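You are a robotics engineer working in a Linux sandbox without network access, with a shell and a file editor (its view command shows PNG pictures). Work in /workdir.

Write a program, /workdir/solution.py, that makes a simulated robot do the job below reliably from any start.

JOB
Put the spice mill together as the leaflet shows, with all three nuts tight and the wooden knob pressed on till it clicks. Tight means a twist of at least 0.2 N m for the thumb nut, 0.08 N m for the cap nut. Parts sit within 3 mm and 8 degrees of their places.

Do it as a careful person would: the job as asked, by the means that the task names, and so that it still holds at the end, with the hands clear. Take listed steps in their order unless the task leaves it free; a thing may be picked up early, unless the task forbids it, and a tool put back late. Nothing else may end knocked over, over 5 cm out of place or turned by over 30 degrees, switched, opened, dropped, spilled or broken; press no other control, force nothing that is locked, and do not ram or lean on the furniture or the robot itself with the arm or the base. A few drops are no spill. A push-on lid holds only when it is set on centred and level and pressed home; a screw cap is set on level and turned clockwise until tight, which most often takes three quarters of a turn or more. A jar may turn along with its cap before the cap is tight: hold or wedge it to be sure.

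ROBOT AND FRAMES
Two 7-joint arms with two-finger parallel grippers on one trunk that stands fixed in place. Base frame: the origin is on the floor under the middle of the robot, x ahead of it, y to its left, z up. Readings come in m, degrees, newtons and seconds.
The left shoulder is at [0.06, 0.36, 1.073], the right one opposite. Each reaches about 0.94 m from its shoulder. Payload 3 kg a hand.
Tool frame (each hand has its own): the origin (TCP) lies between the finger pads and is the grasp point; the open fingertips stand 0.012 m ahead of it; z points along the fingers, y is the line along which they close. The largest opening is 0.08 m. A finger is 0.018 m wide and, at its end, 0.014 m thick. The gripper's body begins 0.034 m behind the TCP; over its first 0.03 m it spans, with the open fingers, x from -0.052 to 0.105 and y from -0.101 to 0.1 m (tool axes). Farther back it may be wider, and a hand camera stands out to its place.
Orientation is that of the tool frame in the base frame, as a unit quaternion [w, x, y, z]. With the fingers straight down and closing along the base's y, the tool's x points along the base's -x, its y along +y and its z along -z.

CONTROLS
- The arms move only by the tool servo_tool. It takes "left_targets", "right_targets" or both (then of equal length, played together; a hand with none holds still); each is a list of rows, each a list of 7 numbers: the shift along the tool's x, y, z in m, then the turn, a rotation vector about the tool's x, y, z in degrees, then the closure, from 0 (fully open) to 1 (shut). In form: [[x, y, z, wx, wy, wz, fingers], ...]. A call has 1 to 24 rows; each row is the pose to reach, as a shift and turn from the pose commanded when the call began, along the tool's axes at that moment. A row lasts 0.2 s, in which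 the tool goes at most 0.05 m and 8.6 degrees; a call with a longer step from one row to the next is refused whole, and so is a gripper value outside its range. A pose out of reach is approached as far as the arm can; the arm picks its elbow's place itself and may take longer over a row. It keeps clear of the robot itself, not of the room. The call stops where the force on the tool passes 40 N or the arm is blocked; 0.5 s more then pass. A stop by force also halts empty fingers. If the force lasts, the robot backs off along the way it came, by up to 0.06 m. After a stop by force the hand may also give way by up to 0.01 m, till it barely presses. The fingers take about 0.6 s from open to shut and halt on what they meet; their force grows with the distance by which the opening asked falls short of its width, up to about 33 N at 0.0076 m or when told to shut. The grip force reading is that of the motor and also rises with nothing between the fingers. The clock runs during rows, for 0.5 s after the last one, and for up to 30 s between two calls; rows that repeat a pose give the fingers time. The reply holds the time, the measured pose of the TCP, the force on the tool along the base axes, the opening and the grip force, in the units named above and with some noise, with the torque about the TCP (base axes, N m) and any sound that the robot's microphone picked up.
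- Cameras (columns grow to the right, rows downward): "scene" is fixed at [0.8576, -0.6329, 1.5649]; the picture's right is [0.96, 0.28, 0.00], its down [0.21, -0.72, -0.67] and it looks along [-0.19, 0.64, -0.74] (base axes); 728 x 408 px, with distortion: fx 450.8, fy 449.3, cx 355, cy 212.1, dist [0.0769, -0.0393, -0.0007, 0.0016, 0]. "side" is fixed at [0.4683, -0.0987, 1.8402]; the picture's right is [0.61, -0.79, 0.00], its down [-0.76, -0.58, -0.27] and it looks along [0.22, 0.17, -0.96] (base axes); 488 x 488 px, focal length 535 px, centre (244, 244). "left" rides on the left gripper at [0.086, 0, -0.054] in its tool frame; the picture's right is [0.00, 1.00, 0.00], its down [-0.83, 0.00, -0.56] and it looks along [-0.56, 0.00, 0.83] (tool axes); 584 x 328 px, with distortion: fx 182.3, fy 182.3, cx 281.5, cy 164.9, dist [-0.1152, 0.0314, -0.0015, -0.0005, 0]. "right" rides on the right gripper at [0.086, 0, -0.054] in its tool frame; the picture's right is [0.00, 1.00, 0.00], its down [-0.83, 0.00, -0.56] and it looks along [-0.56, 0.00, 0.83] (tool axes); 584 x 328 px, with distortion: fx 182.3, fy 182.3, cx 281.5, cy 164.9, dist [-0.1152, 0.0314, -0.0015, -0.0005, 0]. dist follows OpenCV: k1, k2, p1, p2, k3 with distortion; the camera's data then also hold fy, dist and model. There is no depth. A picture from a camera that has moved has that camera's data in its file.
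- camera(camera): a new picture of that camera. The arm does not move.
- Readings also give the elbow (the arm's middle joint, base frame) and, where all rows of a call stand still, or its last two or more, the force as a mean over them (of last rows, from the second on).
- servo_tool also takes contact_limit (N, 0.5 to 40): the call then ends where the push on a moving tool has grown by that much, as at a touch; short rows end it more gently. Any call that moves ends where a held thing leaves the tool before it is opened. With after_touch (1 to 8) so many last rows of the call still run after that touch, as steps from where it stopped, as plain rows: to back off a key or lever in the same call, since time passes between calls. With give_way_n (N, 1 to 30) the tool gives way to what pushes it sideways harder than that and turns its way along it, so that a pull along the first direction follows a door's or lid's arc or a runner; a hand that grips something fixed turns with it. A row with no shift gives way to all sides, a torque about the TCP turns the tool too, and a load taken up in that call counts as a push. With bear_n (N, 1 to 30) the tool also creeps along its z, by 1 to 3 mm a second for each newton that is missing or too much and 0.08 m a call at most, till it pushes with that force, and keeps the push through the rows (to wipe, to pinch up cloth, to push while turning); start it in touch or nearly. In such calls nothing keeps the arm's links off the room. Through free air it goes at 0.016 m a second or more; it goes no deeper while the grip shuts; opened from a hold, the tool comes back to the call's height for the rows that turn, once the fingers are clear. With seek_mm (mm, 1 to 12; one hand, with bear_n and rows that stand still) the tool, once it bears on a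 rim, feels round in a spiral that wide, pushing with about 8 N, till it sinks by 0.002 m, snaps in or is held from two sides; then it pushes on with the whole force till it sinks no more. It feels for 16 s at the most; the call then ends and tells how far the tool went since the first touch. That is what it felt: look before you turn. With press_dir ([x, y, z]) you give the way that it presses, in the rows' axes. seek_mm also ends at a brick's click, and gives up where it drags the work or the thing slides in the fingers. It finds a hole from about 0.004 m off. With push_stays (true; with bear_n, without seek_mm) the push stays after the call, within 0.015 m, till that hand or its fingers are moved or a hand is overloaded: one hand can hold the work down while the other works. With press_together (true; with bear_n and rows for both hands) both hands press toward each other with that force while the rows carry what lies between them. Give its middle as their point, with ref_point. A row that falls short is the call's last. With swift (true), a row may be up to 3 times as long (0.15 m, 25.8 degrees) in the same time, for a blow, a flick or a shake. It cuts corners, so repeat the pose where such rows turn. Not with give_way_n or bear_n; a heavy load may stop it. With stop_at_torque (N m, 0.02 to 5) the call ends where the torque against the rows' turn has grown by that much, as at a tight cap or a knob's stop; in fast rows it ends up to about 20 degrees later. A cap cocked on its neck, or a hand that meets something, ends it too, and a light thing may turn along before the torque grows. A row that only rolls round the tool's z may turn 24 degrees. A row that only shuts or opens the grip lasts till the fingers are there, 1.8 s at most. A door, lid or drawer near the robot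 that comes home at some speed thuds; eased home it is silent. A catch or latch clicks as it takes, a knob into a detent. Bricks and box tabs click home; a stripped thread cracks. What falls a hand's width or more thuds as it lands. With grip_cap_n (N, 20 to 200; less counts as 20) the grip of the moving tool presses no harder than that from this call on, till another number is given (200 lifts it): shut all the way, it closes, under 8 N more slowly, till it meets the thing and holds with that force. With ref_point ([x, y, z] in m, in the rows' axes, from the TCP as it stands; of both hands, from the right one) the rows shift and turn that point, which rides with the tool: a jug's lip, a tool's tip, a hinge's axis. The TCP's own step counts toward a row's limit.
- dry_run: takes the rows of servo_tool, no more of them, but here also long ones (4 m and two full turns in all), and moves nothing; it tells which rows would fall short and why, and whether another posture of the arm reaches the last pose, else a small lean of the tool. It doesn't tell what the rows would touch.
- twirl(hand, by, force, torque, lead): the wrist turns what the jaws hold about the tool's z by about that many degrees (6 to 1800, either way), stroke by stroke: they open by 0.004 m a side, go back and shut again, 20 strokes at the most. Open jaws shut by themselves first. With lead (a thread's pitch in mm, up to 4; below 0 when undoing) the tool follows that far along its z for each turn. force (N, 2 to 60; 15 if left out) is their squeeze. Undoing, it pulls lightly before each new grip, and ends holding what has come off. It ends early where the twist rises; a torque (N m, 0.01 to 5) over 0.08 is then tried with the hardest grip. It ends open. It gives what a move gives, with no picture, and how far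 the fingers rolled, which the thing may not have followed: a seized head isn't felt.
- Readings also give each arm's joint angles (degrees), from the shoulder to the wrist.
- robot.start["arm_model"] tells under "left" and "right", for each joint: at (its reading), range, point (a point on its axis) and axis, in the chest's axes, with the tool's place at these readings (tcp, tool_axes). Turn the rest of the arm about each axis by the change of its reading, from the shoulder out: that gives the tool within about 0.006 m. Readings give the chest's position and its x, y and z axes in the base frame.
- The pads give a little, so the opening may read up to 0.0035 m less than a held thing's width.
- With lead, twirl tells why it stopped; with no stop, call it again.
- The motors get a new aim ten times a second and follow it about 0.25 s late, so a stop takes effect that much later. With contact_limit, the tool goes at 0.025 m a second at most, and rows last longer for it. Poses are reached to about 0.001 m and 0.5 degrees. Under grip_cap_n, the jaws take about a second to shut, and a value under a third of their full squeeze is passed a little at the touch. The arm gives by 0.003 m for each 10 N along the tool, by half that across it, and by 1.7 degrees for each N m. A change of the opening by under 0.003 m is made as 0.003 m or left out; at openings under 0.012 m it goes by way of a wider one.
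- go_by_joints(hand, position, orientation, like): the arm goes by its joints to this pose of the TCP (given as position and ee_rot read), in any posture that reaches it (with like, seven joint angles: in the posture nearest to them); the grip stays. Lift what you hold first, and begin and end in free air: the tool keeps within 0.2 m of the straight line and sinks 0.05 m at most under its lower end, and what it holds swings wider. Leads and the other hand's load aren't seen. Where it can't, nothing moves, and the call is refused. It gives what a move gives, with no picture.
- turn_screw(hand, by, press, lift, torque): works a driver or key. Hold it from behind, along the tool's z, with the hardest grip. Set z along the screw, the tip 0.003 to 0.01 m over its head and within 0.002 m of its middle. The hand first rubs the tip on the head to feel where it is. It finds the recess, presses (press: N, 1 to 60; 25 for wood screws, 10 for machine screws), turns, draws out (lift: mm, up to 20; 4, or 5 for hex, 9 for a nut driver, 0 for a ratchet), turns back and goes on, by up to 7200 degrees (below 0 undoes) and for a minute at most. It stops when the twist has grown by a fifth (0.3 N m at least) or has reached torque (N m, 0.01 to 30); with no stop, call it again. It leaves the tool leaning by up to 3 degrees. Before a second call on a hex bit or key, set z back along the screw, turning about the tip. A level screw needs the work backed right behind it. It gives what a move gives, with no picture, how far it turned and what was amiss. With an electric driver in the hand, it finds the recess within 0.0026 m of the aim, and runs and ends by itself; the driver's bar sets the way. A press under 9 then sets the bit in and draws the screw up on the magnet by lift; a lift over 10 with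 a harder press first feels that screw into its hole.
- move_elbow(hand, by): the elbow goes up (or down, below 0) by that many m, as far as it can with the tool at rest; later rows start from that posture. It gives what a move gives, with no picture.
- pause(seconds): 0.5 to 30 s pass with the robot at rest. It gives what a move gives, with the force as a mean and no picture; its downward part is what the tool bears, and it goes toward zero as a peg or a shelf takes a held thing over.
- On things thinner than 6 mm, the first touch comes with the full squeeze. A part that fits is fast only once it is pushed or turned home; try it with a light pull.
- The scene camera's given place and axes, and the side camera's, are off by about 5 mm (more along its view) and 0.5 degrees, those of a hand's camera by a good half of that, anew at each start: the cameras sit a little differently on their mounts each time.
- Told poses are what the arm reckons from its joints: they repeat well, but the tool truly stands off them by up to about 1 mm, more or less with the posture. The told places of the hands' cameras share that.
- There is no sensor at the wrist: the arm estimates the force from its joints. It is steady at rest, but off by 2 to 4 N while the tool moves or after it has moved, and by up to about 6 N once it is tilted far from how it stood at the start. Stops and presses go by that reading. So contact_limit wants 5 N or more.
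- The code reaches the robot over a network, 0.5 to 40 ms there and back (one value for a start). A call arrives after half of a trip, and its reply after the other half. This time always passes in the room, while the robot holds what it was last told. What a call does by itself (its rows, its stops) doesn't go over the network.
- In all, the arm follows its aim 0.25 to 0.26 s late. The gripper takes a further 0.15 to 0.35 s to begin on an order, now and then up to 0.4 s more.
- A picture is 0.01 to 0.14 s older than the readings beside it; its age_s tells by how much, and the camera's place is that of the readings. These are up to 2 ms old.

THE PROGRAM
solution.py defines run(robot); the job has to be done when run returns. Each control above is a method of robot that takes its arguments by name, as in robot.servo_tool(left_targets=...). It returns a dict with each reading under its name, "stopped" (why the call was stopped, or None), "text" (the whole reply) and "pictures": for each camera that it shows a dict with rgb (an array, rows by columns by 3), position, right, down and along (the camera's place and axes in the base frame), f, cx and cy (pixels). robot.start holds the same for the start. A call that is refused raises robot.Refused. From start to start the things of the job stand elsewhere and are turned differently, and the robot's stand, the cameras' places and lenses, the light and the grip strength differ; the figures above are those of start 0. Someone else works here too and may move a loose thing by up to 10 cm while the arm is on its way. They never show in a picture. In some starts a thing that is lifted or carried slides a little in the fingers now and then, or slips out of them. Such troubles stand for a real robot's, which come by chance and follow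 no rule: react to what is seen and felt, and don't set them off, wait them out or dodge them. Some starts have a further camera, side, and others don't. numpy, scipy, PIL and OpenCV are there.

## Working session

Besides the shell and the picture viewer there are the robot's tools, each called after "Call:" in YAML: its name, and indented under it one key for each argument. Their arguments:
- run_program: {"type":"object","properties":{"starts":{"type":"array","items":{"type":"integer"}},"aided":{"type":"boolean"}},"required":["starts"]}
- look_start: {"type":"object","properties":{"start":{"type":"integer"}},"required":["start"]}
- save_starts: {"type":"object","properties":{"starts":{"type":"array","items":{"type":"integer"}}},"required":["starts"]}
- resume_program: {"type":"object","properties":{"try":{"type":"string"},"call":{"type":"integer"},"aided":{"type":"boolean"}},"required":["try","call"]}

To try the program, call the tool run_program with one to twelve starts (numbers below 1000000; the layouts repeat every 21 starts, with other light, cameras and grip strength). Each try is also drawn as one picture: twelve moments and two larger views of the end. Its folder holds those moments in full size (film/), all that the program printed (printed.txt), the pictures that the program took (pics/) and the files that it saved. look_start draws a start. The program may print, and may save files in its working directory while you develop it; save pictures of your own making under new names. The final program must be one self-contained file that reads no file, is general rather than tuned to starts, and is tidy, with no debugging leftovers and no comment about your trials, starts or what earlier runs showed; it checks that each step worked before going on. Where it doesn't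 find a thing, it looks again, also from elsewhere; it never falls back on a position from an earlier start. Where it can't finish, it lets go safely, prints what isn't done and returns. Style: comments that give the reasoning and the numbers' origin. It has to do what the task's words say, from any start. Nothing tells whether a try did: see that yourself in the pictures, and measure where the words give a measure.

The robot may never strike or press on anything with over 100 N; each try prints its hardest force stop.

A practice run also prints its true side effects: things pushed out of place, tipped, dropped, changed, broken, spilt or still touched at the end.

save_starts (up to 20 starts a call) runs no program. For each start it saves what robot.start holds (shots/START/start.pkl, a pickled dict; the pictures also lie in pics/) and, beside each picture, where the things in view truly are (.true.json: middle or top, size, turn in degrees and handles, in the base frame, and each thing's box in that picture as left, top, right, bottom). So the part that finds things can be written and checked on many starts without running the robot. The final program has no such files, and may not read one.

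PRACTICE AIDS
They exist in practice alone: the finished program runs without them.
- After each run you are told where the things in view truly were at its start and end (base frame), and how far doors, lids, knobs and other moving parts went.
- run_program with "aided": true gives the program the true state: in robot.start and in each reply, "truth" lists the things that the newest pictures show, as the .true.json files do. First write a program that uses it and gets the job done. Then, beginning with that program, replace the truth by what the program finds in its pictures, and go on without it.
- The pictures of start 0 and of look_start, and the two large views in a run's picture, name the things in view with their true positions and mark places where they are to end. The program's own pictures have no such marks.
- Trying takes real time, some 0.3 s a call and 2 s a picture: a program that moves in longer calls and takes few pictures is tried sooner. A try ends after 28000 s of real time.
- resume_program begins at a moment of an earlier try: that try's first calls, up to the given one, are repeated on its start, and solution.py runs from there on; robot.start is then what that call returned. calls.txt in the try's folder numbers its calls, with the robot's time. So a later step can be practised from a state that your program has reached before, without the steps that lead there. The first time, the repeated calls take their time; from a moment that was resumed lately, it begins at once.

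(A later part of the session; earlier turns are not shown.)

```bash
cd /workdir && cat src/e_plan.py; cat off.py t52.py
```

```text
class Hold:
    """A way to hold a part: the tool's pose in the part's axes, the part's width there, and the turns
    about the part's own axis at which the same hold can be taken. cost ranks it among the others."""

    def __init__(self, tool, width, turns, cost):
        self.tool, self.width, self.turns, self.cost = tool, width, turns, cost


ALL_ROUND = range(0, 360, 10)


def pinches(width, point, tilts, turns=ALL_ROUND, toward=0, cost=0.0):
    """Holds with upright pads and the TCP at point. The first tilt is the best."""
    return [Hold(Pose(point, pointing(toward, tilt)), width, turns, cost + abs(tilt - tilts[0]) / 15) for tilt in tilts]


class Part:
    """One thing on the table. period is the turn after which it looks the same (10 stands for round) and seat
    its place in the case's axes. Counted from that place upward, it begins to go over the shaft or a stud
    at entry, can last catch on something at ledge, and is let go at short. girths tell where it can be pinched
    when it has fallen over: a point, the line of the pinch (None: across its axis) and the width there."""

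    def __init__(self, name, shape, material, period, seat=None, entry=0, ledge=0, short=0, holds=(), girths=()):
        self.name, self.shape, self.material, self.period = name, shape, material, period
        self.seat = None if seat is None else Pose(seat)
        self.entry, self.ledge, self.short = entry, ledge, short
        self.holds, self.spare_holds, self.girths = holds, (), girths
        self.long, self.reversible = shape in (SHAFT, BRIDGE, CRANK), shape in (RING, BRIDGE, SPACER)  # reversible: the same either way up
        self.pose, self.taken_from, self.turned = None, None, 0.0
        self.seated, self.astray = False, False  # astray: it may have fallen over

    @property
    def tipped(self):
        return self.pose.lean > 12

    @cached_property
    def rests(self):
        return [rest for rest in rests(self.shape, self.period) if rest.lean < 170 or not self.reversible]

    @cached_property
    def props(self):
        """How else it may come to lie: a long part with one end raised by a neighbour, a thumb nut poised
        on the rims of its neck and its head, and any part level on a nut or on the holder."""
        sloping = [self.rests[0].turned(Y, slope) for slope in ((-22, -14, -7, 7, 14, 22) if self.long else (40,) * (self.shape is NUT))]
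        return [*(pose.shifted(-Z * pose(self.shape.points)[:, 2].min()) for pose in sloping), *(self.rests[0].shifted(Z * up) for up in (13, 23))]


def make_parts():
    """All things, the large and plainly coloured ones first: in this order they are looked for."""
    # At a tilt of 35 degrees the hand's camera looks straight down, past the held part onto its seat.
    # A tilted fingertip's lowest corner lies 15 mm under the TCP; the heights keep it 1.5 mm or more over the table
    # and over what lies round the seat. Cone and ring go 80 mm down the shaft, which passes the palm at 42 degrees.
    tilts, along_bar = (35, 45, 25, 15), (10, 0, 20, 30, 40, -10, -20)
    # The hopper is wider than the jaws, so they take its wall, which leans by 21 degrees, at the rim.
    rim = [Hold(Pose([-38.5, 0, 38.9], turn(Y, -21) @ pointing(side, 38)), 4.0, ALL_ROUND, 0) for side in (-90, 90)]
    bar = [hold for x in (-28, 0, 28) for hold in pinches(26, (x, 0, 16.7), along_bar, (0, 180))]
    # The crank's hub turns in the fingers until it lies flat on them, at 30 degrees to its arm.
    hub = pinches(23.4, (0, 0, 16.7), along_bar, (-30, 30, 150, 210)) + pinches(25.5, (0, 0, 16.7), along_bar, (0, 180), cost=3)

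    def girths(level, width, height):
        return [((0, 0, level), None, width), ((0, 0, height / 2), Z, height)]

    def thumb_nut(name, stud):
        return Part(name, NUT, "brass", 10, (stud, 0, 150), 10, 10, 6, pinches(26.8, (0, 0, 19), (*tilts, 0)), girths(10, 26.8, 15))

    parts = [Part("case", CASE, "dark wood", 360), Part("leaflet", LEAFLET, None, 360),
             Part("hopper", HOPPER, "brass", 10, (0, 0, 97), 95, 8, 0, rim, [((0, 0, 5), None, 60)]),
             Part("holder", HOLDER, "pale wood", 90),
             Part("shaft", SHAFT, "rod", 10, (0, 0, 60.5), 20, 20, 0, pinches(9.4, (0, 0, 100), tilts),
                  [((0, 0, level), None, 9.4) for level in (98, 62, 8)]),
             Part("drawer", DRAWER, "pale wood", 360, (0, -52, 14), 0, 0, 0, pinches(59, (0, -4.5, 30), (45, 35), [0], 90),
                  [((0, 41, 14), X, 52), ((0, 12, 24), X, 52), ((0, 81.5, 30), Y, 3.5)]),
             Part("bridge", BRIDGE, "iron", 180, (0, 0, 140), 52, 20, 0, bar),
             Part("crank", CRANK, "red", 360, (0, 0, 172), 20, 9, 0, hub, [((85, 0, 22), X, 5.5)]),
             Part("spacer", SPACER, "blue", 10, (0, 0, 160), 32, 11, 0, pinches(27.8, (0, 0, 17), tilts), girths(6, 27.8, 12)),
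             Part("ring", RING, "steel", 60, (0, 0, 84), 108, 9, 0, pinches(44.6, (0, -6, 26), (42, 50), range(0, 360, 60), 90), girths(10.6, 48, 21.3)),
             Part("bush", BUSH, "bronze", 10, (0, 0, 140), 52, 10, 0, pinches(23.4, (0, 0, 26.5), tilts), [*girths(15, 23.4, 20), ((0, 0, 4), None, 15.5)]),
             thumb_nut("thumb nut", STUDS[0]), thumb_nut("second thumb nut", STUDS[1]),
             # The crank's far end gives by 10 mm under a light push, so the knob goes below its seat.
             Part("knob", KNOB, "pale wood", 10, (85, 0, 182), 16, 5, -5, pinches(25.8, (0, 0, 33), tilts), girths(26, 25.8, 34)),
             Part("cap nut", CAP, "iron", 10, (0, 0, 182), 10, 10, 6, pinches(26.2, (0, 0, 19), (*tilts, 0)), girths(8, 26.2, 21)),
             # Held low on its taper, the cone is let go on the shaft's hexagon and slides the rest of the way.
             Part("cone", CONE, "steel", 60, (0, 0, 84), 108, 17, 6, pinches(25.5, (-6, 0, 21), (42, 50), range(0, 360, 5)), girths(9, 26, 24))]
    parts = {part.name: part for part in parts}
    parts["crank"].spare_holds = [hold for toward in range(0, 360, 30) for hold in pinches(5.9, (85, 0, 27), (35, 45), [0], toward)]
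    parts["drawer"].spare_holds = [hold for toward in (90, 270) for y in (25, 70) for hold in pinches(52, (0, y, 31), (20, 0, 40), [0], toward)]
    return parts


def fallen_holds(part, pose):
    """The holds on a part that has fallen over and lies at pose. The pad's middle is at a girth or, near the table, its lowest corner."""
    holds, axis, walls = [], pose.R[:, 2], pose(part.shape.walls)
    for point, line, width in part.girths if pose.lean > 12 else ():
        if line is not None:
            lines = [pose.R @ line] * int(abs(pose.R[2] @ line) < 0.4)
        else:
            lines = [np.cross(Z, axis)] if flat(axis) > 0.5 else [heading(angle) for angle in range(0, 180, 15)]
        # Beyond these tilts the camera or the housing opposite it meets the table.
        for across, side, tilt in itertools.product(lines, (-90, 90), (-30, -15, 0, 20, 35, 50)):
            R, corner = pointing(bearing(across) + side, tilt), np.array([-9 * np.sign(tilt), 0, 12])
            inward = np.array([0, 0, 4]) - corner
            on_pad = corner + inward * min(1, (pose(point)[2] - TABLE - 1.5) / (R @ inward)[2])
            tool = Pose(pose(point) - R @ on_pad, R)
            # The pads must not overlap a shoulder that is wider than the girth.
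            x, y, z = abs(tool.inverse()(walls) - Z * 1.5).T
            if not ((x < 9) & (z < 10.5) & (y > width / 2 + 2) & (y < opening_for(width) / 2)).any():
                holds.append(Hold(pose.inverse() @ tool, width, [0], 0))
    return holds


def on_edge(point, R):
    """The tool's pose with axes R that has the lowest edge of the tilted fingertips at point."""
    return Pose(point - R @ [-9, 0, 12], R)


def hand_boxes(opening):
    """The hand as boxes (lowest and highest corner) in the tool's axes; the fingertips come first."""
    half = opening / 2
    fingers = [((-x, half, z0), (x, half + y, z1)) for x, y, z0, z1 in
               ((9, 14, -9, 12), (9.5, 17.5, -14, -9), (10, 21.5, -19, -14), (11, 26, -36, -19))]
    boxes = [box for low, high in fingers for box in ((low, high), ((low[0], -high[1], low[2]), (high[0], -low[1], high[2])))]
    return np.array(boxes + [((-17, -101, -70), (17, 101, -34)), ((-32, -103, -110), (32, 103, -70)),  # palm
                             ((-53, -35, -95), (-17, 35, -44)),  # the housing opposite the camera
                             ((17, -16, -80), (80, 16, -65)), ((78, -14, -80), (106, 14, -46)),  # camera
                             ((-50, -50, -260), (50, 50, -110))], float)  # wrist


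def hand_points(tool, opening):
    """Points at most 5 mm apart in as much of the hand as is low enough to meet a part on the table."""
    grids = [np.meshgrid(*(np.linspace(a, b, int((b - a) / 5) + 2) for a, b in zip(*box))) for box in hand_boxes(opening)]
    points = tool(np.vstack([np.stack(grid, -1).reshape(-1, 3) for grid in grids]))
    return points[points[:, 2] < TABLE + 50]


def gap(pose, boxes, cloud, within=25.0):
    """The least distance, up to within, between boxes that stand at pose and the points of cloud."""
    points = pose.inverse()(cloud)
    points = points[((points > boxes[:, 0].min(0) - within) & (points < boxes[:, 1].max(0) + within)).all(1)]
    for low, high in boxes if len(points) else ():
        outside = np.maximum(np.maximum(low - points, points - high), 0)
        within = min(within, float(np.sqrt(np.einsum("ij,ij->i", outside, outside).min())))
    return within


def wrist_of(arm, tool):
    back = arm.shoulder - tool.p
    return tool.p - tool.R[:, 2] * 207 + 88 * unit(back - tool.R[:, 2] * (back @ tool.R[:, 2]))


def wrist_gap(arm, tool, cloud):
    """The wrist's joints fill a ball of 75 mm, and the forearm joins them from the side, up to 125 mm from its middle."""
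    wrist = wrist_of(arm, tool)
    side = 70 * unit(np.cross(wrist - arm.shoulder, Z))
    return min(float(np.linalg.norm(cloud - middle, axis=1).min(initial=500.0)) - radius
               for middle, radius in ((wrist, 75), (wrist + side, 55), (wrist - side, 55)))


def headroom(tool, boxes):
    """How far the lowest corner of boxes, which stand at tool, is over the table."""
    return tool(np.stack([np.where(corner, boxes[:, 1], boxes[:, 0]) for corner in itertools.product((0, 1), repeat=3)]))[..., 2].min() - TABLE


def room(arm, tool, opening, cloud, way=Z):
    """The least gap between the hand and the points of cloud or the table, as it comes to tool from along way."""
    boxes = hand_boxes(opening)
    cloud = cloud[np.hypot(*(cloud - tool.p)[:, :2].T) < 330]
    gaps = [gap(tool.shifted(way * lift), boxes, cloud, 10) for lift in (0, 8, 20, 40, 70, 110)]
    # The fingertips are meant to come within 1.5 mm of the table.
    tips = np.inf if headroom(tool, boxes[:8]) > 0.5 else 0
    return min(tips, headroom(tool, boxes[8:]), wrist_gap(arm, tool, cloud), *gaps)


def wrist_bend(arm, tool):
    """Roughly the sixth joint's angle with the elbow up, from the upper arm's 327 mm and the forearm's 393 mm."""
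    out = heading(bearing(tool.p - arm.shoulder))
    wrist = wrist_of(arm, tool) - arm.shoulder
    span = np.linalg.norm(wrist)
    inner = np.arccos(np.clip((393 ** 2 + span ** 2 - 327 ** 2) / (2 * 393 * span), -1, 1))
    return 78 + np.degrees(np.arcsin(wrist[2] / span) - inner - np.arctan2(tool.R[:, 2] @ out, -tool.R[2, 2]))


def strain(arm, tool):
    """How ill a pose suits the arm; infinite where it is out of reach, near the wrist's dead zone or too far from upright."""
    length = max(stretch(arm.shoulder, tool.shifted(Z * lift)) for lift in (0, 60))
    twist = (arm.winding(tool) - bearing(tool.p - arm.shoulder)) * arm.side
    if length > 714 or not -35 < twist < 290 or tool.lean < 118 or abs(tool.R[2, 1]) > 0.5:
        return np.inf
    # The sixth joint ends at -33 degrees. At 0 the wrist is straight, and may flip over and wind up to its stops;
    # fingers that point down, or to the arm's own side, keep it bent.
    bend = wrist_bend(arm, tool)
    aside = np.degrees(np.arcsin(tool.R[:, 2] @ heading(bearing(tool.p - arm.shoulder) + 90 * arm.side)))
    risk = max(18 - max(bend, aside), 0) / 8 + max(-18 - bend, 0) / 6
    return max(length - 690, 0) / 10 + abs(twist - 15) / 60 + risk + arm.stalls * (2 * risk + 2)


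def effort(arm, tool, opening, cloud, way=Z, wanted=7.0):
    """The cost of bringing the hand to tool: its strain, and each millimetre of room that is lacking."""
    cost = strain(arm, tool)
    if cost < np.inf:
        free = room(arm, tool, opening, cloud, way)
        cost += max(wanted - free, 0) if free > 1.2 else np.inf
    return cost


class Plan:
    """One move of a part: the arm, the tool's pose in the part's axes, the jaws' width and where the part goes."""

    def __init__(self, cost, arm, grip, width, goal):
        self.cost, self.arm, self.grip, self.width, self.goal = cost, arm, grip, width, goal


def opening_for(width):
    return min(80.0, width + 16)


def approach(pose, tool):
    """The way back from a grip on a part at pose. Fingers come straight down to what stands, and along their own line to what has fallen."""
    return -tool.R[:, 2] if pose.lean > 12 else Z


def grips(arms, part, pose, cloud, holds):
    """The holds that can be taken on part at pose, as {(arm, hold): {turn: cost}}."""
    def cost(arm, hold, angle):
        tool, opening = pose @ Pose.upright((0, 0, 0), angle) @ hold.tool, opening_for(hold.width)
        way = approach(pose, tool)
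        total = effort(arm, tool, opening, cloud, way)
        if way is not Z and total < np.inf:
            own = pose(part.shape.walls)
            if room(arm, tool, opening, own, way) < 1.2 or effort(arm, tool.shifted(way * 48), opening, np.vstack([cloud, own])) == np.inf:
                return np.inf
        return total

    holds = [hold for hold in holds if gap(hold.tool, hand_boxes(0)[8:], part.shape.walls) > 3]
    found = {(arm, hold): {angle: cost(arm, hold, angle) for angle in hold.turns} for arm in arms for hold in holds}
    found = {key: {angle: cost for angle, cost in costs.items() if cost < np.inf} for key, costs in found.items()}
    return {key: costs for key, costs in found.items() if costs}


def plans(part, takes, goal, cloud, way=Z):
    """The moves that bring part from one of the grips in takes to goal, or to a pose that looks like it; best first."""
    found = []
    for (arm, hold), costs in takes.items():
        placing = {}
        for (angle, cost), spin in itertools.product(costs.items(), range(0, 360, part.period)):
            total = (angle + spin) % 360
            if total not in placing:
                placing[total] = effort(arm, goal @ Pose.upright((0, 0, 0), total) @ hold.tool, hold.width + 5, cloud, way, 5.0)
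            if placing[total] < np.inf:
                found.append((cost + placing[total] + hold.cost, arm, hold, angle, spin))
    found.sort(key=lambda option: option[0])
    return [Plan(cost, arm, Pose.upright((0, 0, 0), angle) @ hold.tool, hold.width, goal.turned(Z, spin))
            for cost, arm, hold, angle, spin in found[:200]]
exec(open('lib.py').read()+open('dv.py').read().replace("def print(*a,**k):","def print_(*a,**k):"))
import glob,sys,re
def pic(d,name,width=80,mount=None):
    j=json.load(open(f'runs/{d}/pics/{name}.json')); j['rgb']=cv2.imread(f'runs/{d}/pics/{name}.png')[...,::-1]
    v=View(j,mount,None,width); v.tool=v.told@CAMERA.inverse(); return v
def names(d,side):
    return sorted((f.split('/')[-1][:-5] for f in glob.glob(f'runs/{d}/pics/*_{side}.json')),key=lambda n:int(n.split('_')[0]))
def calib(d,side,case):
    N=names(d,side)[1:]; V=[pic(d,n) for n in N[:10]]; views=V[6:10]
    case=fit(V[6:10],CASE,case,on_top(5,3))[0]
    seen=[fit([v],CASE,case,[*on_top(10),("slide",Z,10)])[0].p for v in views]
    s=np.linalg.lstsq(np.vstack([np.c_[np.eye(3,2),-v.told.R] for v in views]),np.concatenate(seen-Z*TABLE),rcond=None)[0]
    mount,case,_=fit_mount(views,Pose(s[2:]),CASE,Pose([*s[:2],TABLE],case.R),(2.5,1.5,1.0))
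    return fit_mount(V,mount,CASE,case,(4,2.5,1.5,1.0,0.8))
from off import *
d='052_start1022'; m,case,q=calib(d,'right',Pose.upright([737,49,740],-94)); print(m.p,show(case),q)
P=make_parts()
hid=[(p.shape,case@p.seat) for n,p in P.items() if p.seat is not None and n not in('cap nut','knob')]
for n in ('636_right','721_right'):
    v=pic(d,n,25.5,m); h=hid+[(CAP,case@Pose([0,0,200]))]
    c,q=fit([v],CASE,case,on_top(4,2),h); t=Trace(v,CASE,c,3,h); print(n,(c.p-case.p).round(1),c.yaw-case.yaw,q,len(t.points))
overlay(v,[(CASE,c)]+h,'a',5)
im=cv2.imread('a.png')[700:1500,900:2100]
d='052_start1025'; m,case,q=calib(d,'left',Pose.upright([792,78,740],-104)); print(m.p,show(case),q)
v=pic(d,'245_left',9,m); h=[(DRAWER,case@P['drawer'].seat),(SHAFT,case@Pose([0,0,88]))]
c,q=fit([v],CASE,case,on_top(4,2),h); t=Trace(v,CASE,c,3,h); print((c.p-case.p).round(1),c.yaw-case.yaw,q,len(t.points))
overlay(v,[(CASE,c)]+h,'b',3)
cv2.imwrite('a.png',np.vstack([im,cv2.imread('b.png')[:800,250:1450]]))
```

```bash
cd /workdir && cat src/f_find.py src/b_models.py; for s in 1022 1025 1030 1024 1027 1031 1023; do echo == $s; cat runs/052_start$s/printed.txt | head -30; done; ls runs/052_start1030/pics | wc -l
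```

```text
def ramp(values, zero, one):
    return np.clip((values - zero) / (one - zero), 0, 1)


def hued(centre, width, least, most=2.0):
    return lambda hue, saturation, _: (np.exp(-0.5 * (wrap(hue - centre) / width) ** 2) * ramp(saturation, least - 0.15, least)
                                       * ramp(saturation, most + 0.2, most))


def rod(_, saturation, light):
    """Polished steel up to 11 pixels wide is as pale as the table, but has streaks lighter and darker than both its sides."""
    grey, disc = np.log(light + 0.1), cv2.getStructuringElement(cv2.MORPH_ELLIPSE, (11, 11))
    streaks = cv2.morphologyEx(grey, cv2.MORPH_CLOSE, disc) - cv2.morphologyEx(grey, cv2.MORPH_OPEN, disc)
    return ramp(streaks, 0.1, 0.35) * ramp(saturation, 0.3, 0.18)


# How much a pixel's hue, saturation and brightness look like each material. Glints on metal are paler and yellower.
MATERIALS = {"dark wood": hued(21, 6, 0.35), "pale wood": hued(34, 5, 0.28, 0.52), "red": hued(2, 8, 0.4), "blue": hued(220, 15, 0.3),
             "brass": lambda *tones: np.maximum(hued(40, 5, 0.55)(*tones), hued(57, 7, 0.25)(*tones)),
             "bronze": lambda *tones: np.maximum(hued(22, 5, 0.4)(*tones), hued(32, 5, 0.3)(*tones) * ramp(tones[2], 0.8, 1)),
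             "iron": lambda _, saturation, light: ramp(saturation, 0.3, 0.18) * ramp(light, 0.65, 0.45),
             "steel": lambda _, saturation, light: ramp(saturation, 0.25, 0.14) * ramp(abs(light - 1), 0.1, 0.3) * ramp(light, 0.15, 0.35),
             "rod": rod, "table": lambda _, saturation, light: ramp(saturation, 0.25, 0.12) * ramp(light, 0.55, 0.85)}
# The table top as far as the arms get, in cells of 2 mm.
CELL = 2.0
CELLS = np.stack(np.meshgrid(np.arange(558, 1040, CELL), np.arange(-370, 512, CELL), [TABLE], indexing="ij"), -1)[:, :, 0]


def cells_of(points):
    return tuple(np.clip(np.rint((points[..., i] - CELLS[0, 0, i]) / CELL).astype(int), 0, CELLS.shape[i] - 1) for i in (0, 1))


def stencil(points):
    """A filter that is 1 in all over the footprint of points, and one that is so over a band round it."""
    half = int(np.hypot(*points[:, :2].T).max() / CELL) + 6
    inside = np.zeros((2 * half + 1,) * 2, np.uint8)
    inside[tuple(np.rint(points[:, :2].T / CELL).astype(int) + half)] = 1
    inside = cv2.morphologyEx(inside, cv2.MORPH_CLOSE, np.ones((3, 3), np.uint8))
    filled = np.uint8(binary_fill_holes(inside))
    band = grown(filled, 4) - grown(filled, 1)
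    return np.float32(inside / inside.sum()), np.float32(band / band.sum())


class Search:
    """Looks for one part in several views, among the pixels that the (shape, pose) pairs in hiding leave open."""

    def __init__(self, views, part, hiding):
        self.views, self.part, self.hiding = views, part, hiding
        # The shaft may lie across things, and shows well on wood and brass.
        self.masked = [(shape, pose) for shape, pose in hiding if part.shape is not SHAFT or shape not in (HOLDER, DRAWER, HOPPER)]
        self.layers = [np.float32(np.dstack([MATERIALS[part.material](*view.tones), 1 - MATERIALS["table"](*view.tones), np.ones(view.rgb.shape[:2])])
                                  * view.uncovered(self.masked)[..., None]) for view in views]

    @cached_property
    def vacant(self):
        """The cells that no known thing stands on, or leans over as the leaflet does."""
        taken = np.zeros(CELLS.shape[:2], np.uint8)
        for shape, pose in self.masked:
            for corners in shape.corners:
                cells = np.rint((pose(corners) - CELLS[0, 0])[:, 1::-1] / CELL).astype(np.int32)
                cv2.fillConvexPoly(taken, cv2.convexHull(cells), 1)
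        if self.part.shape is SHAFT:  # the table's edges look like rods
            taken[:12] = taken[-12:] = taken[:, :12] = taken[:, -12:] = 1
        return taken == 0

    def swept(self, level):
        """The part's colour, and all that isn't table, laid onto a plane over the table.
        What truly lies in that plane falls onto itself from every view."""
        points, total = cv2.resize(CELLS, None, fx=0.25, fy=0.25, interpolation=cv2.INTER_AREA) + Z * level, 0
        for view, layers in zip(self.views, self.layers):
            pixels, weight = (cv2.resize(np.float32(coarse), CELLS.shape[1::-1]) for coarse in (view.project(points), view.worth(points)))
            total = total + cv2.remap(layers, pixels, None, cv2.INTER_LINEAR) * weight[..., None]
        return (total[..., i] / (total[..., 2] + 0.05) for i in (0, 1))

    def guesses(self, rest, near):
        """Poses at the three best places for the footprint of the part at rest, each with the yaws that fit there."""
        skin = rest(self.part.shape.skin)
        colour, clutter = self.swept(np.percentile(skin[:, 2], 70))
        yaws = np.arange(0, self.part.period if rest.lean < 1 or rest.lean > 179 else 360, 10 if np.ptp(skin) > 60 else 15)
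        scores = np.array([cv2.filter2D(colour, -1, inside) - 0.4 * cv2.filter2D(colour + clutter, -1, band)
                           for inside, band in (stencil(skin @ turn(Z, yaw).T) for yaw in yaws)])
        best = scores.max(0) * (self.vacant | (self.part.shape is CASE)) * (1 if near is None else np.hypot(*(CELLS - near)[..., :2].T).T < 50)
        peaks = np.argwhere((best == maximum_filter(best, 13)) & (best > max(0.03, 0.6 * best.max())))
        for i, j in sorted(peaks, key=lambda peak: -best[tuple(peak)])[:3]:
            window = np.s_[max(i - 5, 0):i + 6, max(j - 5, 0):j + 6]
            for yaw, score in zip(yaws, scores):
                if score[window].max() > (0.5 if self.part.shape is RING and rest.lean < 1 else 0.85) * best[i, j]:
                    yield Pose.upright(CELLS[window].reshape(-1, 3)[score[window].argmax()], yaw) @ rest

    def judge(self, pose, propped=False):
        """Fit the edges from a guess; returns the merit, from 0 to 1, and the pose. Edges and colour count alike.
        A propped part's height is fitted too, and a long one's slope. That costs a little merit; to float, or to sink into a neighbour, more."""
        shape = self.part.shape
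        middle, skin = pose(shape.middle), pose(shape.skin[::7])
        hiding = [(other, place) for other, place in self.hiding if flat(place.p - middle) < 200]
        worth = [view.shows(skin, hiding).mean() * view.worth(middle) for view in self.views]
        chosen = [i for i in np.argsort(worth)[-3:] if worth[i] > 0.3 * max(worth)]
        views, spins = [self.views[i] for i in chosen], self.part.period > 10 or 1 < pose.lean < 179
        # Steel is the colour of a shadow, which draws the guess aside.
        pose, quality = fit(views, shape, pose, on_top(8 if self.part.material == "steel" else 4) + [("spin", Z, 8, middle)] * spins, hiding)
        if propped:
            along = pose.R[:, 2 if shape is SHAFT else 0]
            side = unit(np.cross(Z, along))
            pose, quality = fit(views, shape, pose, [("slide", along, 8), ("slide", side, 0), ("slide", Z, 5), *[("spin", Z, 0, middle)] * spins,
                                                     *[("spin", side, 4, middle)] * self.part.long], hiding)
        if self.part.astray:
            skin = pose(shape.skin)
            free = min([skin[:, 2].min() - TABLE, *(other.depth(place.inverse()(skin)).min() for other, place in hiding)])
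            quality -= 0.06 * propped + 0.2 * (free > 3) + max(-free - 2, 0) / 20
        inside, outside = np.zeros(3), np.zeros(3)
        for i in chosen:
            mask = self.views[i].silhouette(shape, pose)
            inside += self.layers[i][mask > 0].sum(0)
            outside += self.layers[i][grown(mask, 4) > grown(mask, 1)].sum(0)
        return (quality + inside[0] / (inside[2] + 1) - outside[0] / (outside[2] + 1)) / 2, pose

    def ranked(self, rests, near=None):
        """The merits and poses of all guesses, best first."""
        def judged(guesses):
            return sorted(((*self.judge(pose, propped), propped) for pose, propped in guesses), key=lambda guess: -guess[0])

        found = judged((pose, rest in self.part.props) for rest in rests for pose in self.guesses(rest, near))
        if self.part.shape is SHAFT and near is not None:  # its long edges fit anywhere along it, and either way round
            for _, pose, propped in found[:2]:
                along = pose.R[:, 2] * [1, 1, propped]
                ways = pose, pose.turned(unit(np.cross(Z, along)) if propped else Z, 180, pose([0, 0, 65]))
                found += judged((way.shifted(along * by), propped) for way in ways for by in range(-21, 22, 7))
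        return sorted((guess[:2] for guess in found), key=lambda guess: -guess[0])

    def best(self, rests, near=None):
        return next(iter(self.ranked(rests, near)), (0, None))


def find_leaflet(views, hiding):
    """The leaflet's pose, or None: on its plane, and on no other, the print from all views falls together."""
    greys = [np.log(view.rgb.mean(2) + 10) for view in views]
    details = [(cv2.GaussianBlur(grey, (0, 0), 1.5) - cv2.GaussianBlur(grey, (0, 0), 6)) * view.uncovered(hiding) for view, grey in zip(views, greys)]

    def laid(pose, step, top):
        board = pose(np.stack(np.meshgrid(np.arange(-500, 501, step), [0], np.arange(25, top, 5.0)), -1)[0])
        return np.array([cv2.remap(detail, np.float32(view.project(board)), None, cv2.INTER_LINEAR) for view, detail in zip(views, details)])

    def agreement(pose):
        seen = laid(pose, 5, 130)
        return (seen.sum(0) ** 2).sum() / (seen ** 2).sum()

    def standing(x, yaw):
        return Pose([x, 0, TABLE], turn(Z, yaw) @ turn(X, -LEAFLET_LEAN))

    x, yaw = max(itertools.product(range(860, 1050, 6), range(-110, -69, 3)), key=lambda option: agreement(standing(*option)))
    pose = max((standing(x + dx, yaw + by) for dx in range(-4, 5, 2) for by in (-1.5, 0, 1.5)), key=agreement)
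    # Its two lowest rows of four drawings, 100 mm apart, tell where its middle is. A part beside it shows in one row at most.
    seen = laid(pose, 2, 180)
    rows = np.array_split(np.maximum(seen.sum(0) ** 2 - (seen ** 2).sum(0), 0), 2, axis=1)
    drawn = np.minimum(*(row.mean(1) for row in rows)) ** 0.25
    middle = np.convolve(drawn, 1 - np.cos(np.arange(201) * np.pi / 25), "same").argmax()
    return pose @ Pose(X * (2 * middle - 500)) if agreement(pose) > 2 else None


def lathe(*profile):
    """Pieces of a turned body from (diameter, height) pairs, bottom to top."""
    return [Round(d0, z0, z1, d1) for (d0, z0), (d1, z1) in zip(profile, profile[1:]) if z1 > z0]


def bore(diameter, z0, z1, top=None, at=(0, 0)):
    return Round(diameter, z0 - 0.01, z1 + 0.01, top, at, cut=True)


TABLE = 740.0
STUDS = (-50.0, 50.0)
CASE = Shape(box(-74.5, 74.5, -64.5, 64.5, 0, 14), box(-63, 63, -52, 52, 14, 84),
             box(-27.9, 27.9, -52.01, 40, 14, 52.6, cut=True), Round(62, 84, 93), hexagon(46.1, 84, 93.01, cut=True),
             bore(34, 60, 84), Round(16, 60, 80), bore(10, 60, 80),
             *(Round(d, z0, z1, at=(x, 0)) for x in STUDS for d, z0, z1 in ((11.8, 84, 140), (5.6, 140, 160))), step=2)
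HOLDER = Shape(box(-30, 30, -30, 30, 0, 26), bore(10, 7, 26), step=1.5)
SHAFT = Shape(Round(9.4, 0, 19), Round(16, 19, 23), Round(10.8, 23, 40.6), Round(9.4, 40.6, 110.5),
              Round(8.5, 110.5, 120.8), Round(5.6, 120.8, 130.5))
SHAFT_TOP = Shape(Round(9.4, 106, 110.5), hexagon(7.9, 110.5, 120.8), Round(5.6, 120.8, 130.5), step=0.4)
DRAWER = Shape(box(-26, 26, 0, 83, 0, 36), box(-22.7, 22.7, 3.5, 80.2, 1.5, 36.01, cut=True),
               box(-29.5, 29.5, -8.8, 0, 0, 43), box(-7.9, 7.9, -25.5, -16.2, 19, 24), step=2)
CONE = Shape(Round(29, 0, 24, 20.5), hexagon(10.6, -0.01, 24.01, cut=True), step=0.8)
RING = Shape(hexagon(44.6, 0, 21.3), bore(34.4, 0, 21.3, 33.3))
HOPPER = Shape(Round(59.6, 0, 12), Round(59.6, 12, 41.7, 82.3), bore(53.4, 12, 41.7, 76.1), bore(40.7, 0, 12), step=2)
BRIDGE = Shape(box(-62.8, 62.8, -13, 13, 0, 10), bore(17, 0, 10), *(bore(7.2, 0, 10, at=(x, 0)) for x in STUDS))
BUSH = Shape(Round(15.5, 0, 10), Round(23.8, 10, 20), bore(10.1, 0, 20))
NUT = Shape(Round(15.5, 0, 5), Round(26.8, 5, 15), bore(6.4, 0, 15))
SPACER = Shape(Round(27.8, 0, 12), bore(10.4, 0, 12))
CRANK = Shape(Round(24.3, 0, 10), box(0, 85, -6.2, 6.2, 0, 8.3), Round(19.5, 0, 10, at=(85, 0)),
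              Round(5.5, 10, 26, at=(85, 0)), hexagon(8.6, -0.01, 10.01, cut=True))
CAP = Shape(*lathe((26.2, 0), (26.2, 16), (21.6, 19.3), (10, 21)), bore(6.6, 0, 12))
KNOB = Shape(*lathe((18.8, 0), (18.8, 17), (25.8, 21.5), (25.8, 30.5), (21, 32.5), (12, 34)))
LEAFLET, LEAFLET_LEAN = Shape(box(-210, 210, 0, 4, 0, 306), step=5), 30

FINGER = Shape(box(-9, 9, 0, 14.5, -9, 12), box(-10, 10, 2, 20, -22, -6), box(-11, 11, 6, 27, -36, -18), step=3)
PALM = Shape(box(-20, 20, -101, 101, -60, -34), step=8)
CAMERA = Pose([86, 0, -54], np.c_[[0, 1, 0], [-0.8271, 0, -0.5621], [-0.5621, 0, 0.8271]])


def hand_pieces(width):
    return [(PALM, Pose()), (FINGER, Pose(Y * width / 2)), (FINGER, Pose.upright(-Y * width / 2, 180))]
== 1022
setback: the drawer is not where it was
setback: the case is not where it was
setback: the case is not where it was
setback: the cap nut was not found
setback: the cap nut was not found
setback: the cap nut was not found
setback: the cap nut was not found
setback: the cap nut was not found
setback: the cap nut was not found
not done: mount the cap nut; tighten the cap nut; set the knob on; press the knob home; turn the crank along the bridge
== 1025
setback: the left arm was held up on its way, or lost its load
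setback: the case is not where it was
setback: the left arm was held up on its way, or lost its load
setback: the left arm was held up on its way, or lost its load
setback: the left arm was held up on its way, or lost its load
setback: the left arm was held up on its way, or lost its load
setback: the left arm was held up on its way, or lost its load
setback: the left arm was held up on its way, or lost its load
setback: the left arm was held up on its way, or lost its load
setback: the left arm was held up on its way, or lost its load
setback: the left arm was held up on its way, or lost its load
not done: mount the shaft; mount the cone; mount the ring; mount the hopper; mount the bridge; mount the bush; mount the thumb nut; mount the second thumb nut; tighten the second thumb nut; tighten the thumb nut; mount the spacer; mount the crank; mount the cap nut; tighten the cap nut; set the knob on; press the knob home; turn the crank along the bridge
== 1030
setback: the drawer is not where it was
setback: the drawer was lost
setback: the drawer is not where it was
setback: the drawer is not where it was
setback: the drawer is not where it was
setback: the drawer was held up or lost
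setback: the drawer is not where it was
setback: the drawer is not where it was
not done: slide the drawer in; push the drawer home; mount the shaft; mount the cone; mount the ring; mount the hopper; mount the bridge; mount the bush; mount the thumb nut; mount the second thumb nut; tighten the second thumb nut; tighten the thumb nut; mount the spacer; mount the crank; mount the cap nut; tighten the cap nut; set the knob on; press the knob home; turn the crank along the bridge
== 1024
setback: the left arm fell short
setback: the left arm was held up on its way, or lost its load
setback: the bridge is not where it was
the spice mill is put together
== 1027
setback: the left arm fell short
setback: the right arm was held up on its way, or lost its load
the spice mill is put together
== 1031
setback: the left arm fell short
setback: the second thumb nut is not where it was
the spice mill is put together
== 1023
setback: the drawer is not where it was
setback: the left arm was held up on its way, or lost its load
the spice mill is put together
350
```

```bash
cd /workdir && cat pl.py mt.py; ls runs/052_start1030; sed -n 1,400p runs/052_start1030/calls.txt | cut -c1-170 | awk 'NR>95 && NR<260' | grep -v "dry_run" | head -130
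```

```text
import sys,glob,json,re,numpy as np
d=sys.argv[1]; a,b=int(sys.argv[2]),int(sys.argv[3])
for f in sorted(glob.glob(f'runs/{d}/pics/*.json'),key=lambda f:int(re.search(r'/(\d+)_',f.split('pics')[1])[1])):
    n=int(re.search(r'/(\d+)_',f.split('pics')[1])[1])
    if a<=n<=b:
        j=json.load(open(f)); print(f.split('/')[-1][:-5],(np.array(j['position'])*1000).round().astype(int).tolist(),np.round(j['along'],1).tolist(),end=' | ')
import sys,cv2,numpy as np
out,d=sys.argv[1:3]; ims=[]
for n in sys.argv[3:]:
    im=cv2.imread(f'{d}/pics/{n}.png'); im=cv2.resize(im,(584,328)); cv2.putText(im,n,(5,20),0,0.7,(0,255,255),2); ims.append(im)
while len(ims)%3: ims.append(ims[0]*0)
cv2.imwrite(out,np.vstack([np.hstack(ims[i:i+3]) for i in range(0,len(ims),3)]))
calls.txt
film
film.png
pics
printed.txt
solution.py
96 130.7 s servo_tool
97 130.7 s camera
98 131.8 s pause
99 132.9 s servo_tool
100 135.2 s servo_tool
101 136.0 s servo_tool
102 138.6 s servo_tool
103 143.2 s go_by_joints
105 148.6 s servo_tool
106 149.3 s servo_tool
107 149.4 s camera
109 151.2 s servo_tool
110 151.2 s camera
112 152.9 s servo_tool
113 153.0 s camera
115 154.6 s servo_tool
116 154.6 s camera
118 156.4 s servo_tool
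119 156.4 s camera
121 158.2 s servo_tool
122 158.2 s camera
123 158.9 s servo_tool
125 162.3 s servo_tool
127 165.5 s servo_tool
128 165.5 s camera
130 167.3 s servo_tool
131 167.3 s camera
133 169.9 s servo_tool
134 169.9 s camera
136 171.6 s servo_tool
137 171.7 s camera
139 173.4 s servo_tool
140 173.4 s camera
142 176.0 s servo_tool
143 176.0 s camera
144 183.4 s servo_tool
146 186.9 s servo_tool
148 192.4 s servo_tool
149 193.7 s servo_tool
150 193.7 s camera
151 195.5 s servo_tool
152 195.6 s camera
153 197.1 s servo_tool
154 197.2 s camera
155 197.9 s servo_tool
156 198.7 s servo_tool
157 200.3 s servo_tool
158 201.8 s servo_tool
160 203.4 s servo_tool
161 204.9 s servo_tool
162 206.3 s servo_tool
163 206.3 s camera
164 207.0 s servo_tool
165 209.1 s servo_tool
166 210.1 s pause
167 211.3 s servo_tool
168 213.6 s servo_tool
169 215.3 s servo_tool
171 219.6 s servo_tool
172 219.6 s camera
174 221.4 s servo_tool
175 221.4 s camera
177 223.2 s servo_tool
178 223.2 s camera
180 224.8 s servo_tool
181 224.8 s camera
183 226.6 s servo_tool
184 226.6 s camera
186 228.4 s servo_tool
187 228.4 s camera
188 229.9 s servo_tool
190 233.5 s servo_tool
192 236.7 s servo_tool
193 236.7 s camera
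195 238.5 s servo_tool
196 238.5 s camera
198 241.0 s servo_tool
199 241.1 s camera
201 242.8 s servo_tool
202 242.8 s camera
204 244.6 s servo_tool
205 244.6 s camera
207 247.2 s servo_tool
208 247.2 s camera
209 265.4 s servo_tool
211 269.3 s servo_tool
212 269.3 s camera
214 270.9 s servo_tool
215 270.9 s camera
217 272.7 s servo_tool
218 272.7 s camera
219 304.4 s servo_tool
221 308.8 s servo_tool
223 314.1 s servo_tool
224 314.1 s camera
225 314.1 s camera
226 316.5 s servo_tool
227 317.5 s servo_tool
228 320.4 s servo_tool
229 322.9 s servo_tool
230 323.6 s servo_tool
232 328.9 s servo_tool
234 333.4 s servo_tool
235 333.4 s camera
236 336.2 s servo_tool
237 338.3 s go_by_joints
238 343.2 s servo_tool
239 343.2 s camera
240 345.8 s servo_tool
241 348.8 s go_by_joints
242 351.4 s servo_tool
243 351.4 s camera
244 382.7 s servo_tool
246 387.2 s servo_tool
248 393.5 s servo_tool
249 393.5 s camera
250 394.6 s pause
251 396.3 s servo_tool
252 398.6 s servo_tool
253 399.7 s servo_tool
255 405.3 s servo_tool
256 407.5 s servo_tool
257 407.5 s camera
259 409.4 s servo_tool
```

```bash
cd /workdir && ls runs/052_start1030/pics | grep png | sort -n | tr '\n' ' '; python3 pl.py 052_start1030 160 260
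```

```text
000_left.png 000_right.png 000_scene.png 000_side.png 008_right.png 011_right.png 015_right.png 018_right.png 021_right.png 025_right.png 033_left.png 036_left.png 040_left.png 043_left.png 046_left.png 050_left.png 054_left.png 057_left.png 061_left.png 064_left.png 071_right.png 074_right.png 078_right.png 081_right.png 090_left.png 092_left.png 094_left.png 113_left.png 125_right.png 129_right.png 132_right.png 135_right.png 138_right.png 141_right.png 148_left.png 151_left.png 154_left.png 158_left.png 161_left.png 164_left.png 173_right.png 175_right.png 177_right.png 187_right.png 197_right.png 200_right.png 203_right.png 206_right.png 209_right.png 212_right.png 219_left.png 222_left.png 225_left.png 228_left.png 231_left.png 235_left.png 240_left.png 243_left.png 246_left.png 253_right.png 254_right.png 265_left.png 270_left.png 274_left.png 281_right.png 290_right.png 293_right.png 296_right.png 299_right.png 302_right.png 305_right.png 311_left.png 315_left.png 318_left.png 321_left.png 324_left.png 327_left.png 332_left.png 335_left.png 338_left.png 345_right.png 346_right.png 357_left.png 362_left.png 366_left.png 373_right.png 381_right.png 384_right.png 387_right.png 391_right.png 394_right.png 397_right.png 403_left.png 406_left.png 409_left.png 412_left.png 415_left.png 418_left.png 423_left.png 426_left.png 429_left.png 436_right.png 437_right.png 447_left.png 453_left.png 457_left.png 463_right.png 466_right.png 468_right.png 476_right.png 479_right.png 482_right.png 485_right.png 488_right.png 491_right.png 497_left.png 500_left.png 503_left.png 506_left.png 510_left.png 513_left.png 517_left.png 520_left.png 523_left.png 530_right.png 531_right.png 541_left.png 544_left.png 547_left.png 554_right.png 556_right.png 558_right.png 570_right.png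 573_right.png 576_right.png 579_right.png 582_right.png 585_right.png 591_left.png 595_left.png 598_left.png 601_left.png 604_left.png 607_left.png 611_left.png 614_left.png 617_left.png 623_left.png 629_right.png 631_right.png 633_right.png 641_right.png 644_right.png 647_right.png 650_right.png 653_right.png 656_right.png 664_left.png 667_left.png 670_left.png 673_left.png 676_left.png 679_left.png 683_left.png 686_left.png 689_left.png 696_right.png 697_right.png 707_left.png 710_left.png 713_left.png 719_left.png 725_right.png 727_right.png 729_right.png 161_left [820, 304, 1069] [0.0, 0.0, -1.0] | 164_left [819, 449, 1069] [0.0, 0.0, -1.0] | 173_right [622, 194, 918] [0.2, -0.1, -1.0] | 175_right [622, 194, 892] [0.2, -0.1, -1.0] | 177_right [622, 195, 870] [0.2, -0.1, -1.0] | 187_right [639, 79, 896] [0.2, -0.0, -1.0] | 197_right [736, -340, 1056] [-0.2, 0.0, -1.0] | 200_right [738, -196, 1055] [-0.2, 0.0, -1.0] | 203_right [738, -50, 1055] [-0.2, -0.0, -1.0] | 206_right [819, -49, 1069] [0.0, 0.0, -1.0] | 209_right [818, -195, 1071] [0.0, -0.0, -1.0] | 212_right [819, -341, 1069] [0.0, -0.0, -1.0] | 219_left [738, 359, 1055] [-0.2, 0.0, -1.0] | 222_left [739, 216, 1056] [-0.2, 0.0, -1.0] | 225_left [740, 70, 1057] [-0.2, -0.0, -1.0] | 228_left [819, 70, 1067] [0.0, 0.0, -1.0] | 231_left [820, 214, 1070] [0.0, 0.0, -1.0] | 235_left [820, 359, 1067] [0.0, 0.0, -1.0] | 240_left [592, 70, 931] [0.1, -0.0, -1.0] | 243_left [659, 145, 929] [0.1, -0.0, -1.0] | 246_left [681, 24, 930] [0.1, -0.0, -1.0] | 253_right [732, 101, 915] [-0.3, -0.1, -0.9] | 254_right [732, 101, 915] [-0.3, -0.1, -0.9] | 
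```

```bash
cd /workdir && python3 mt.py a.png runs/052_start1030 187_right 240_left 243_left 246_left 253_right 265_left 270_left 274_left 281_right 345_right 463_right 466_right 468_right 725_right 729_right
```

```text
(no output)
```

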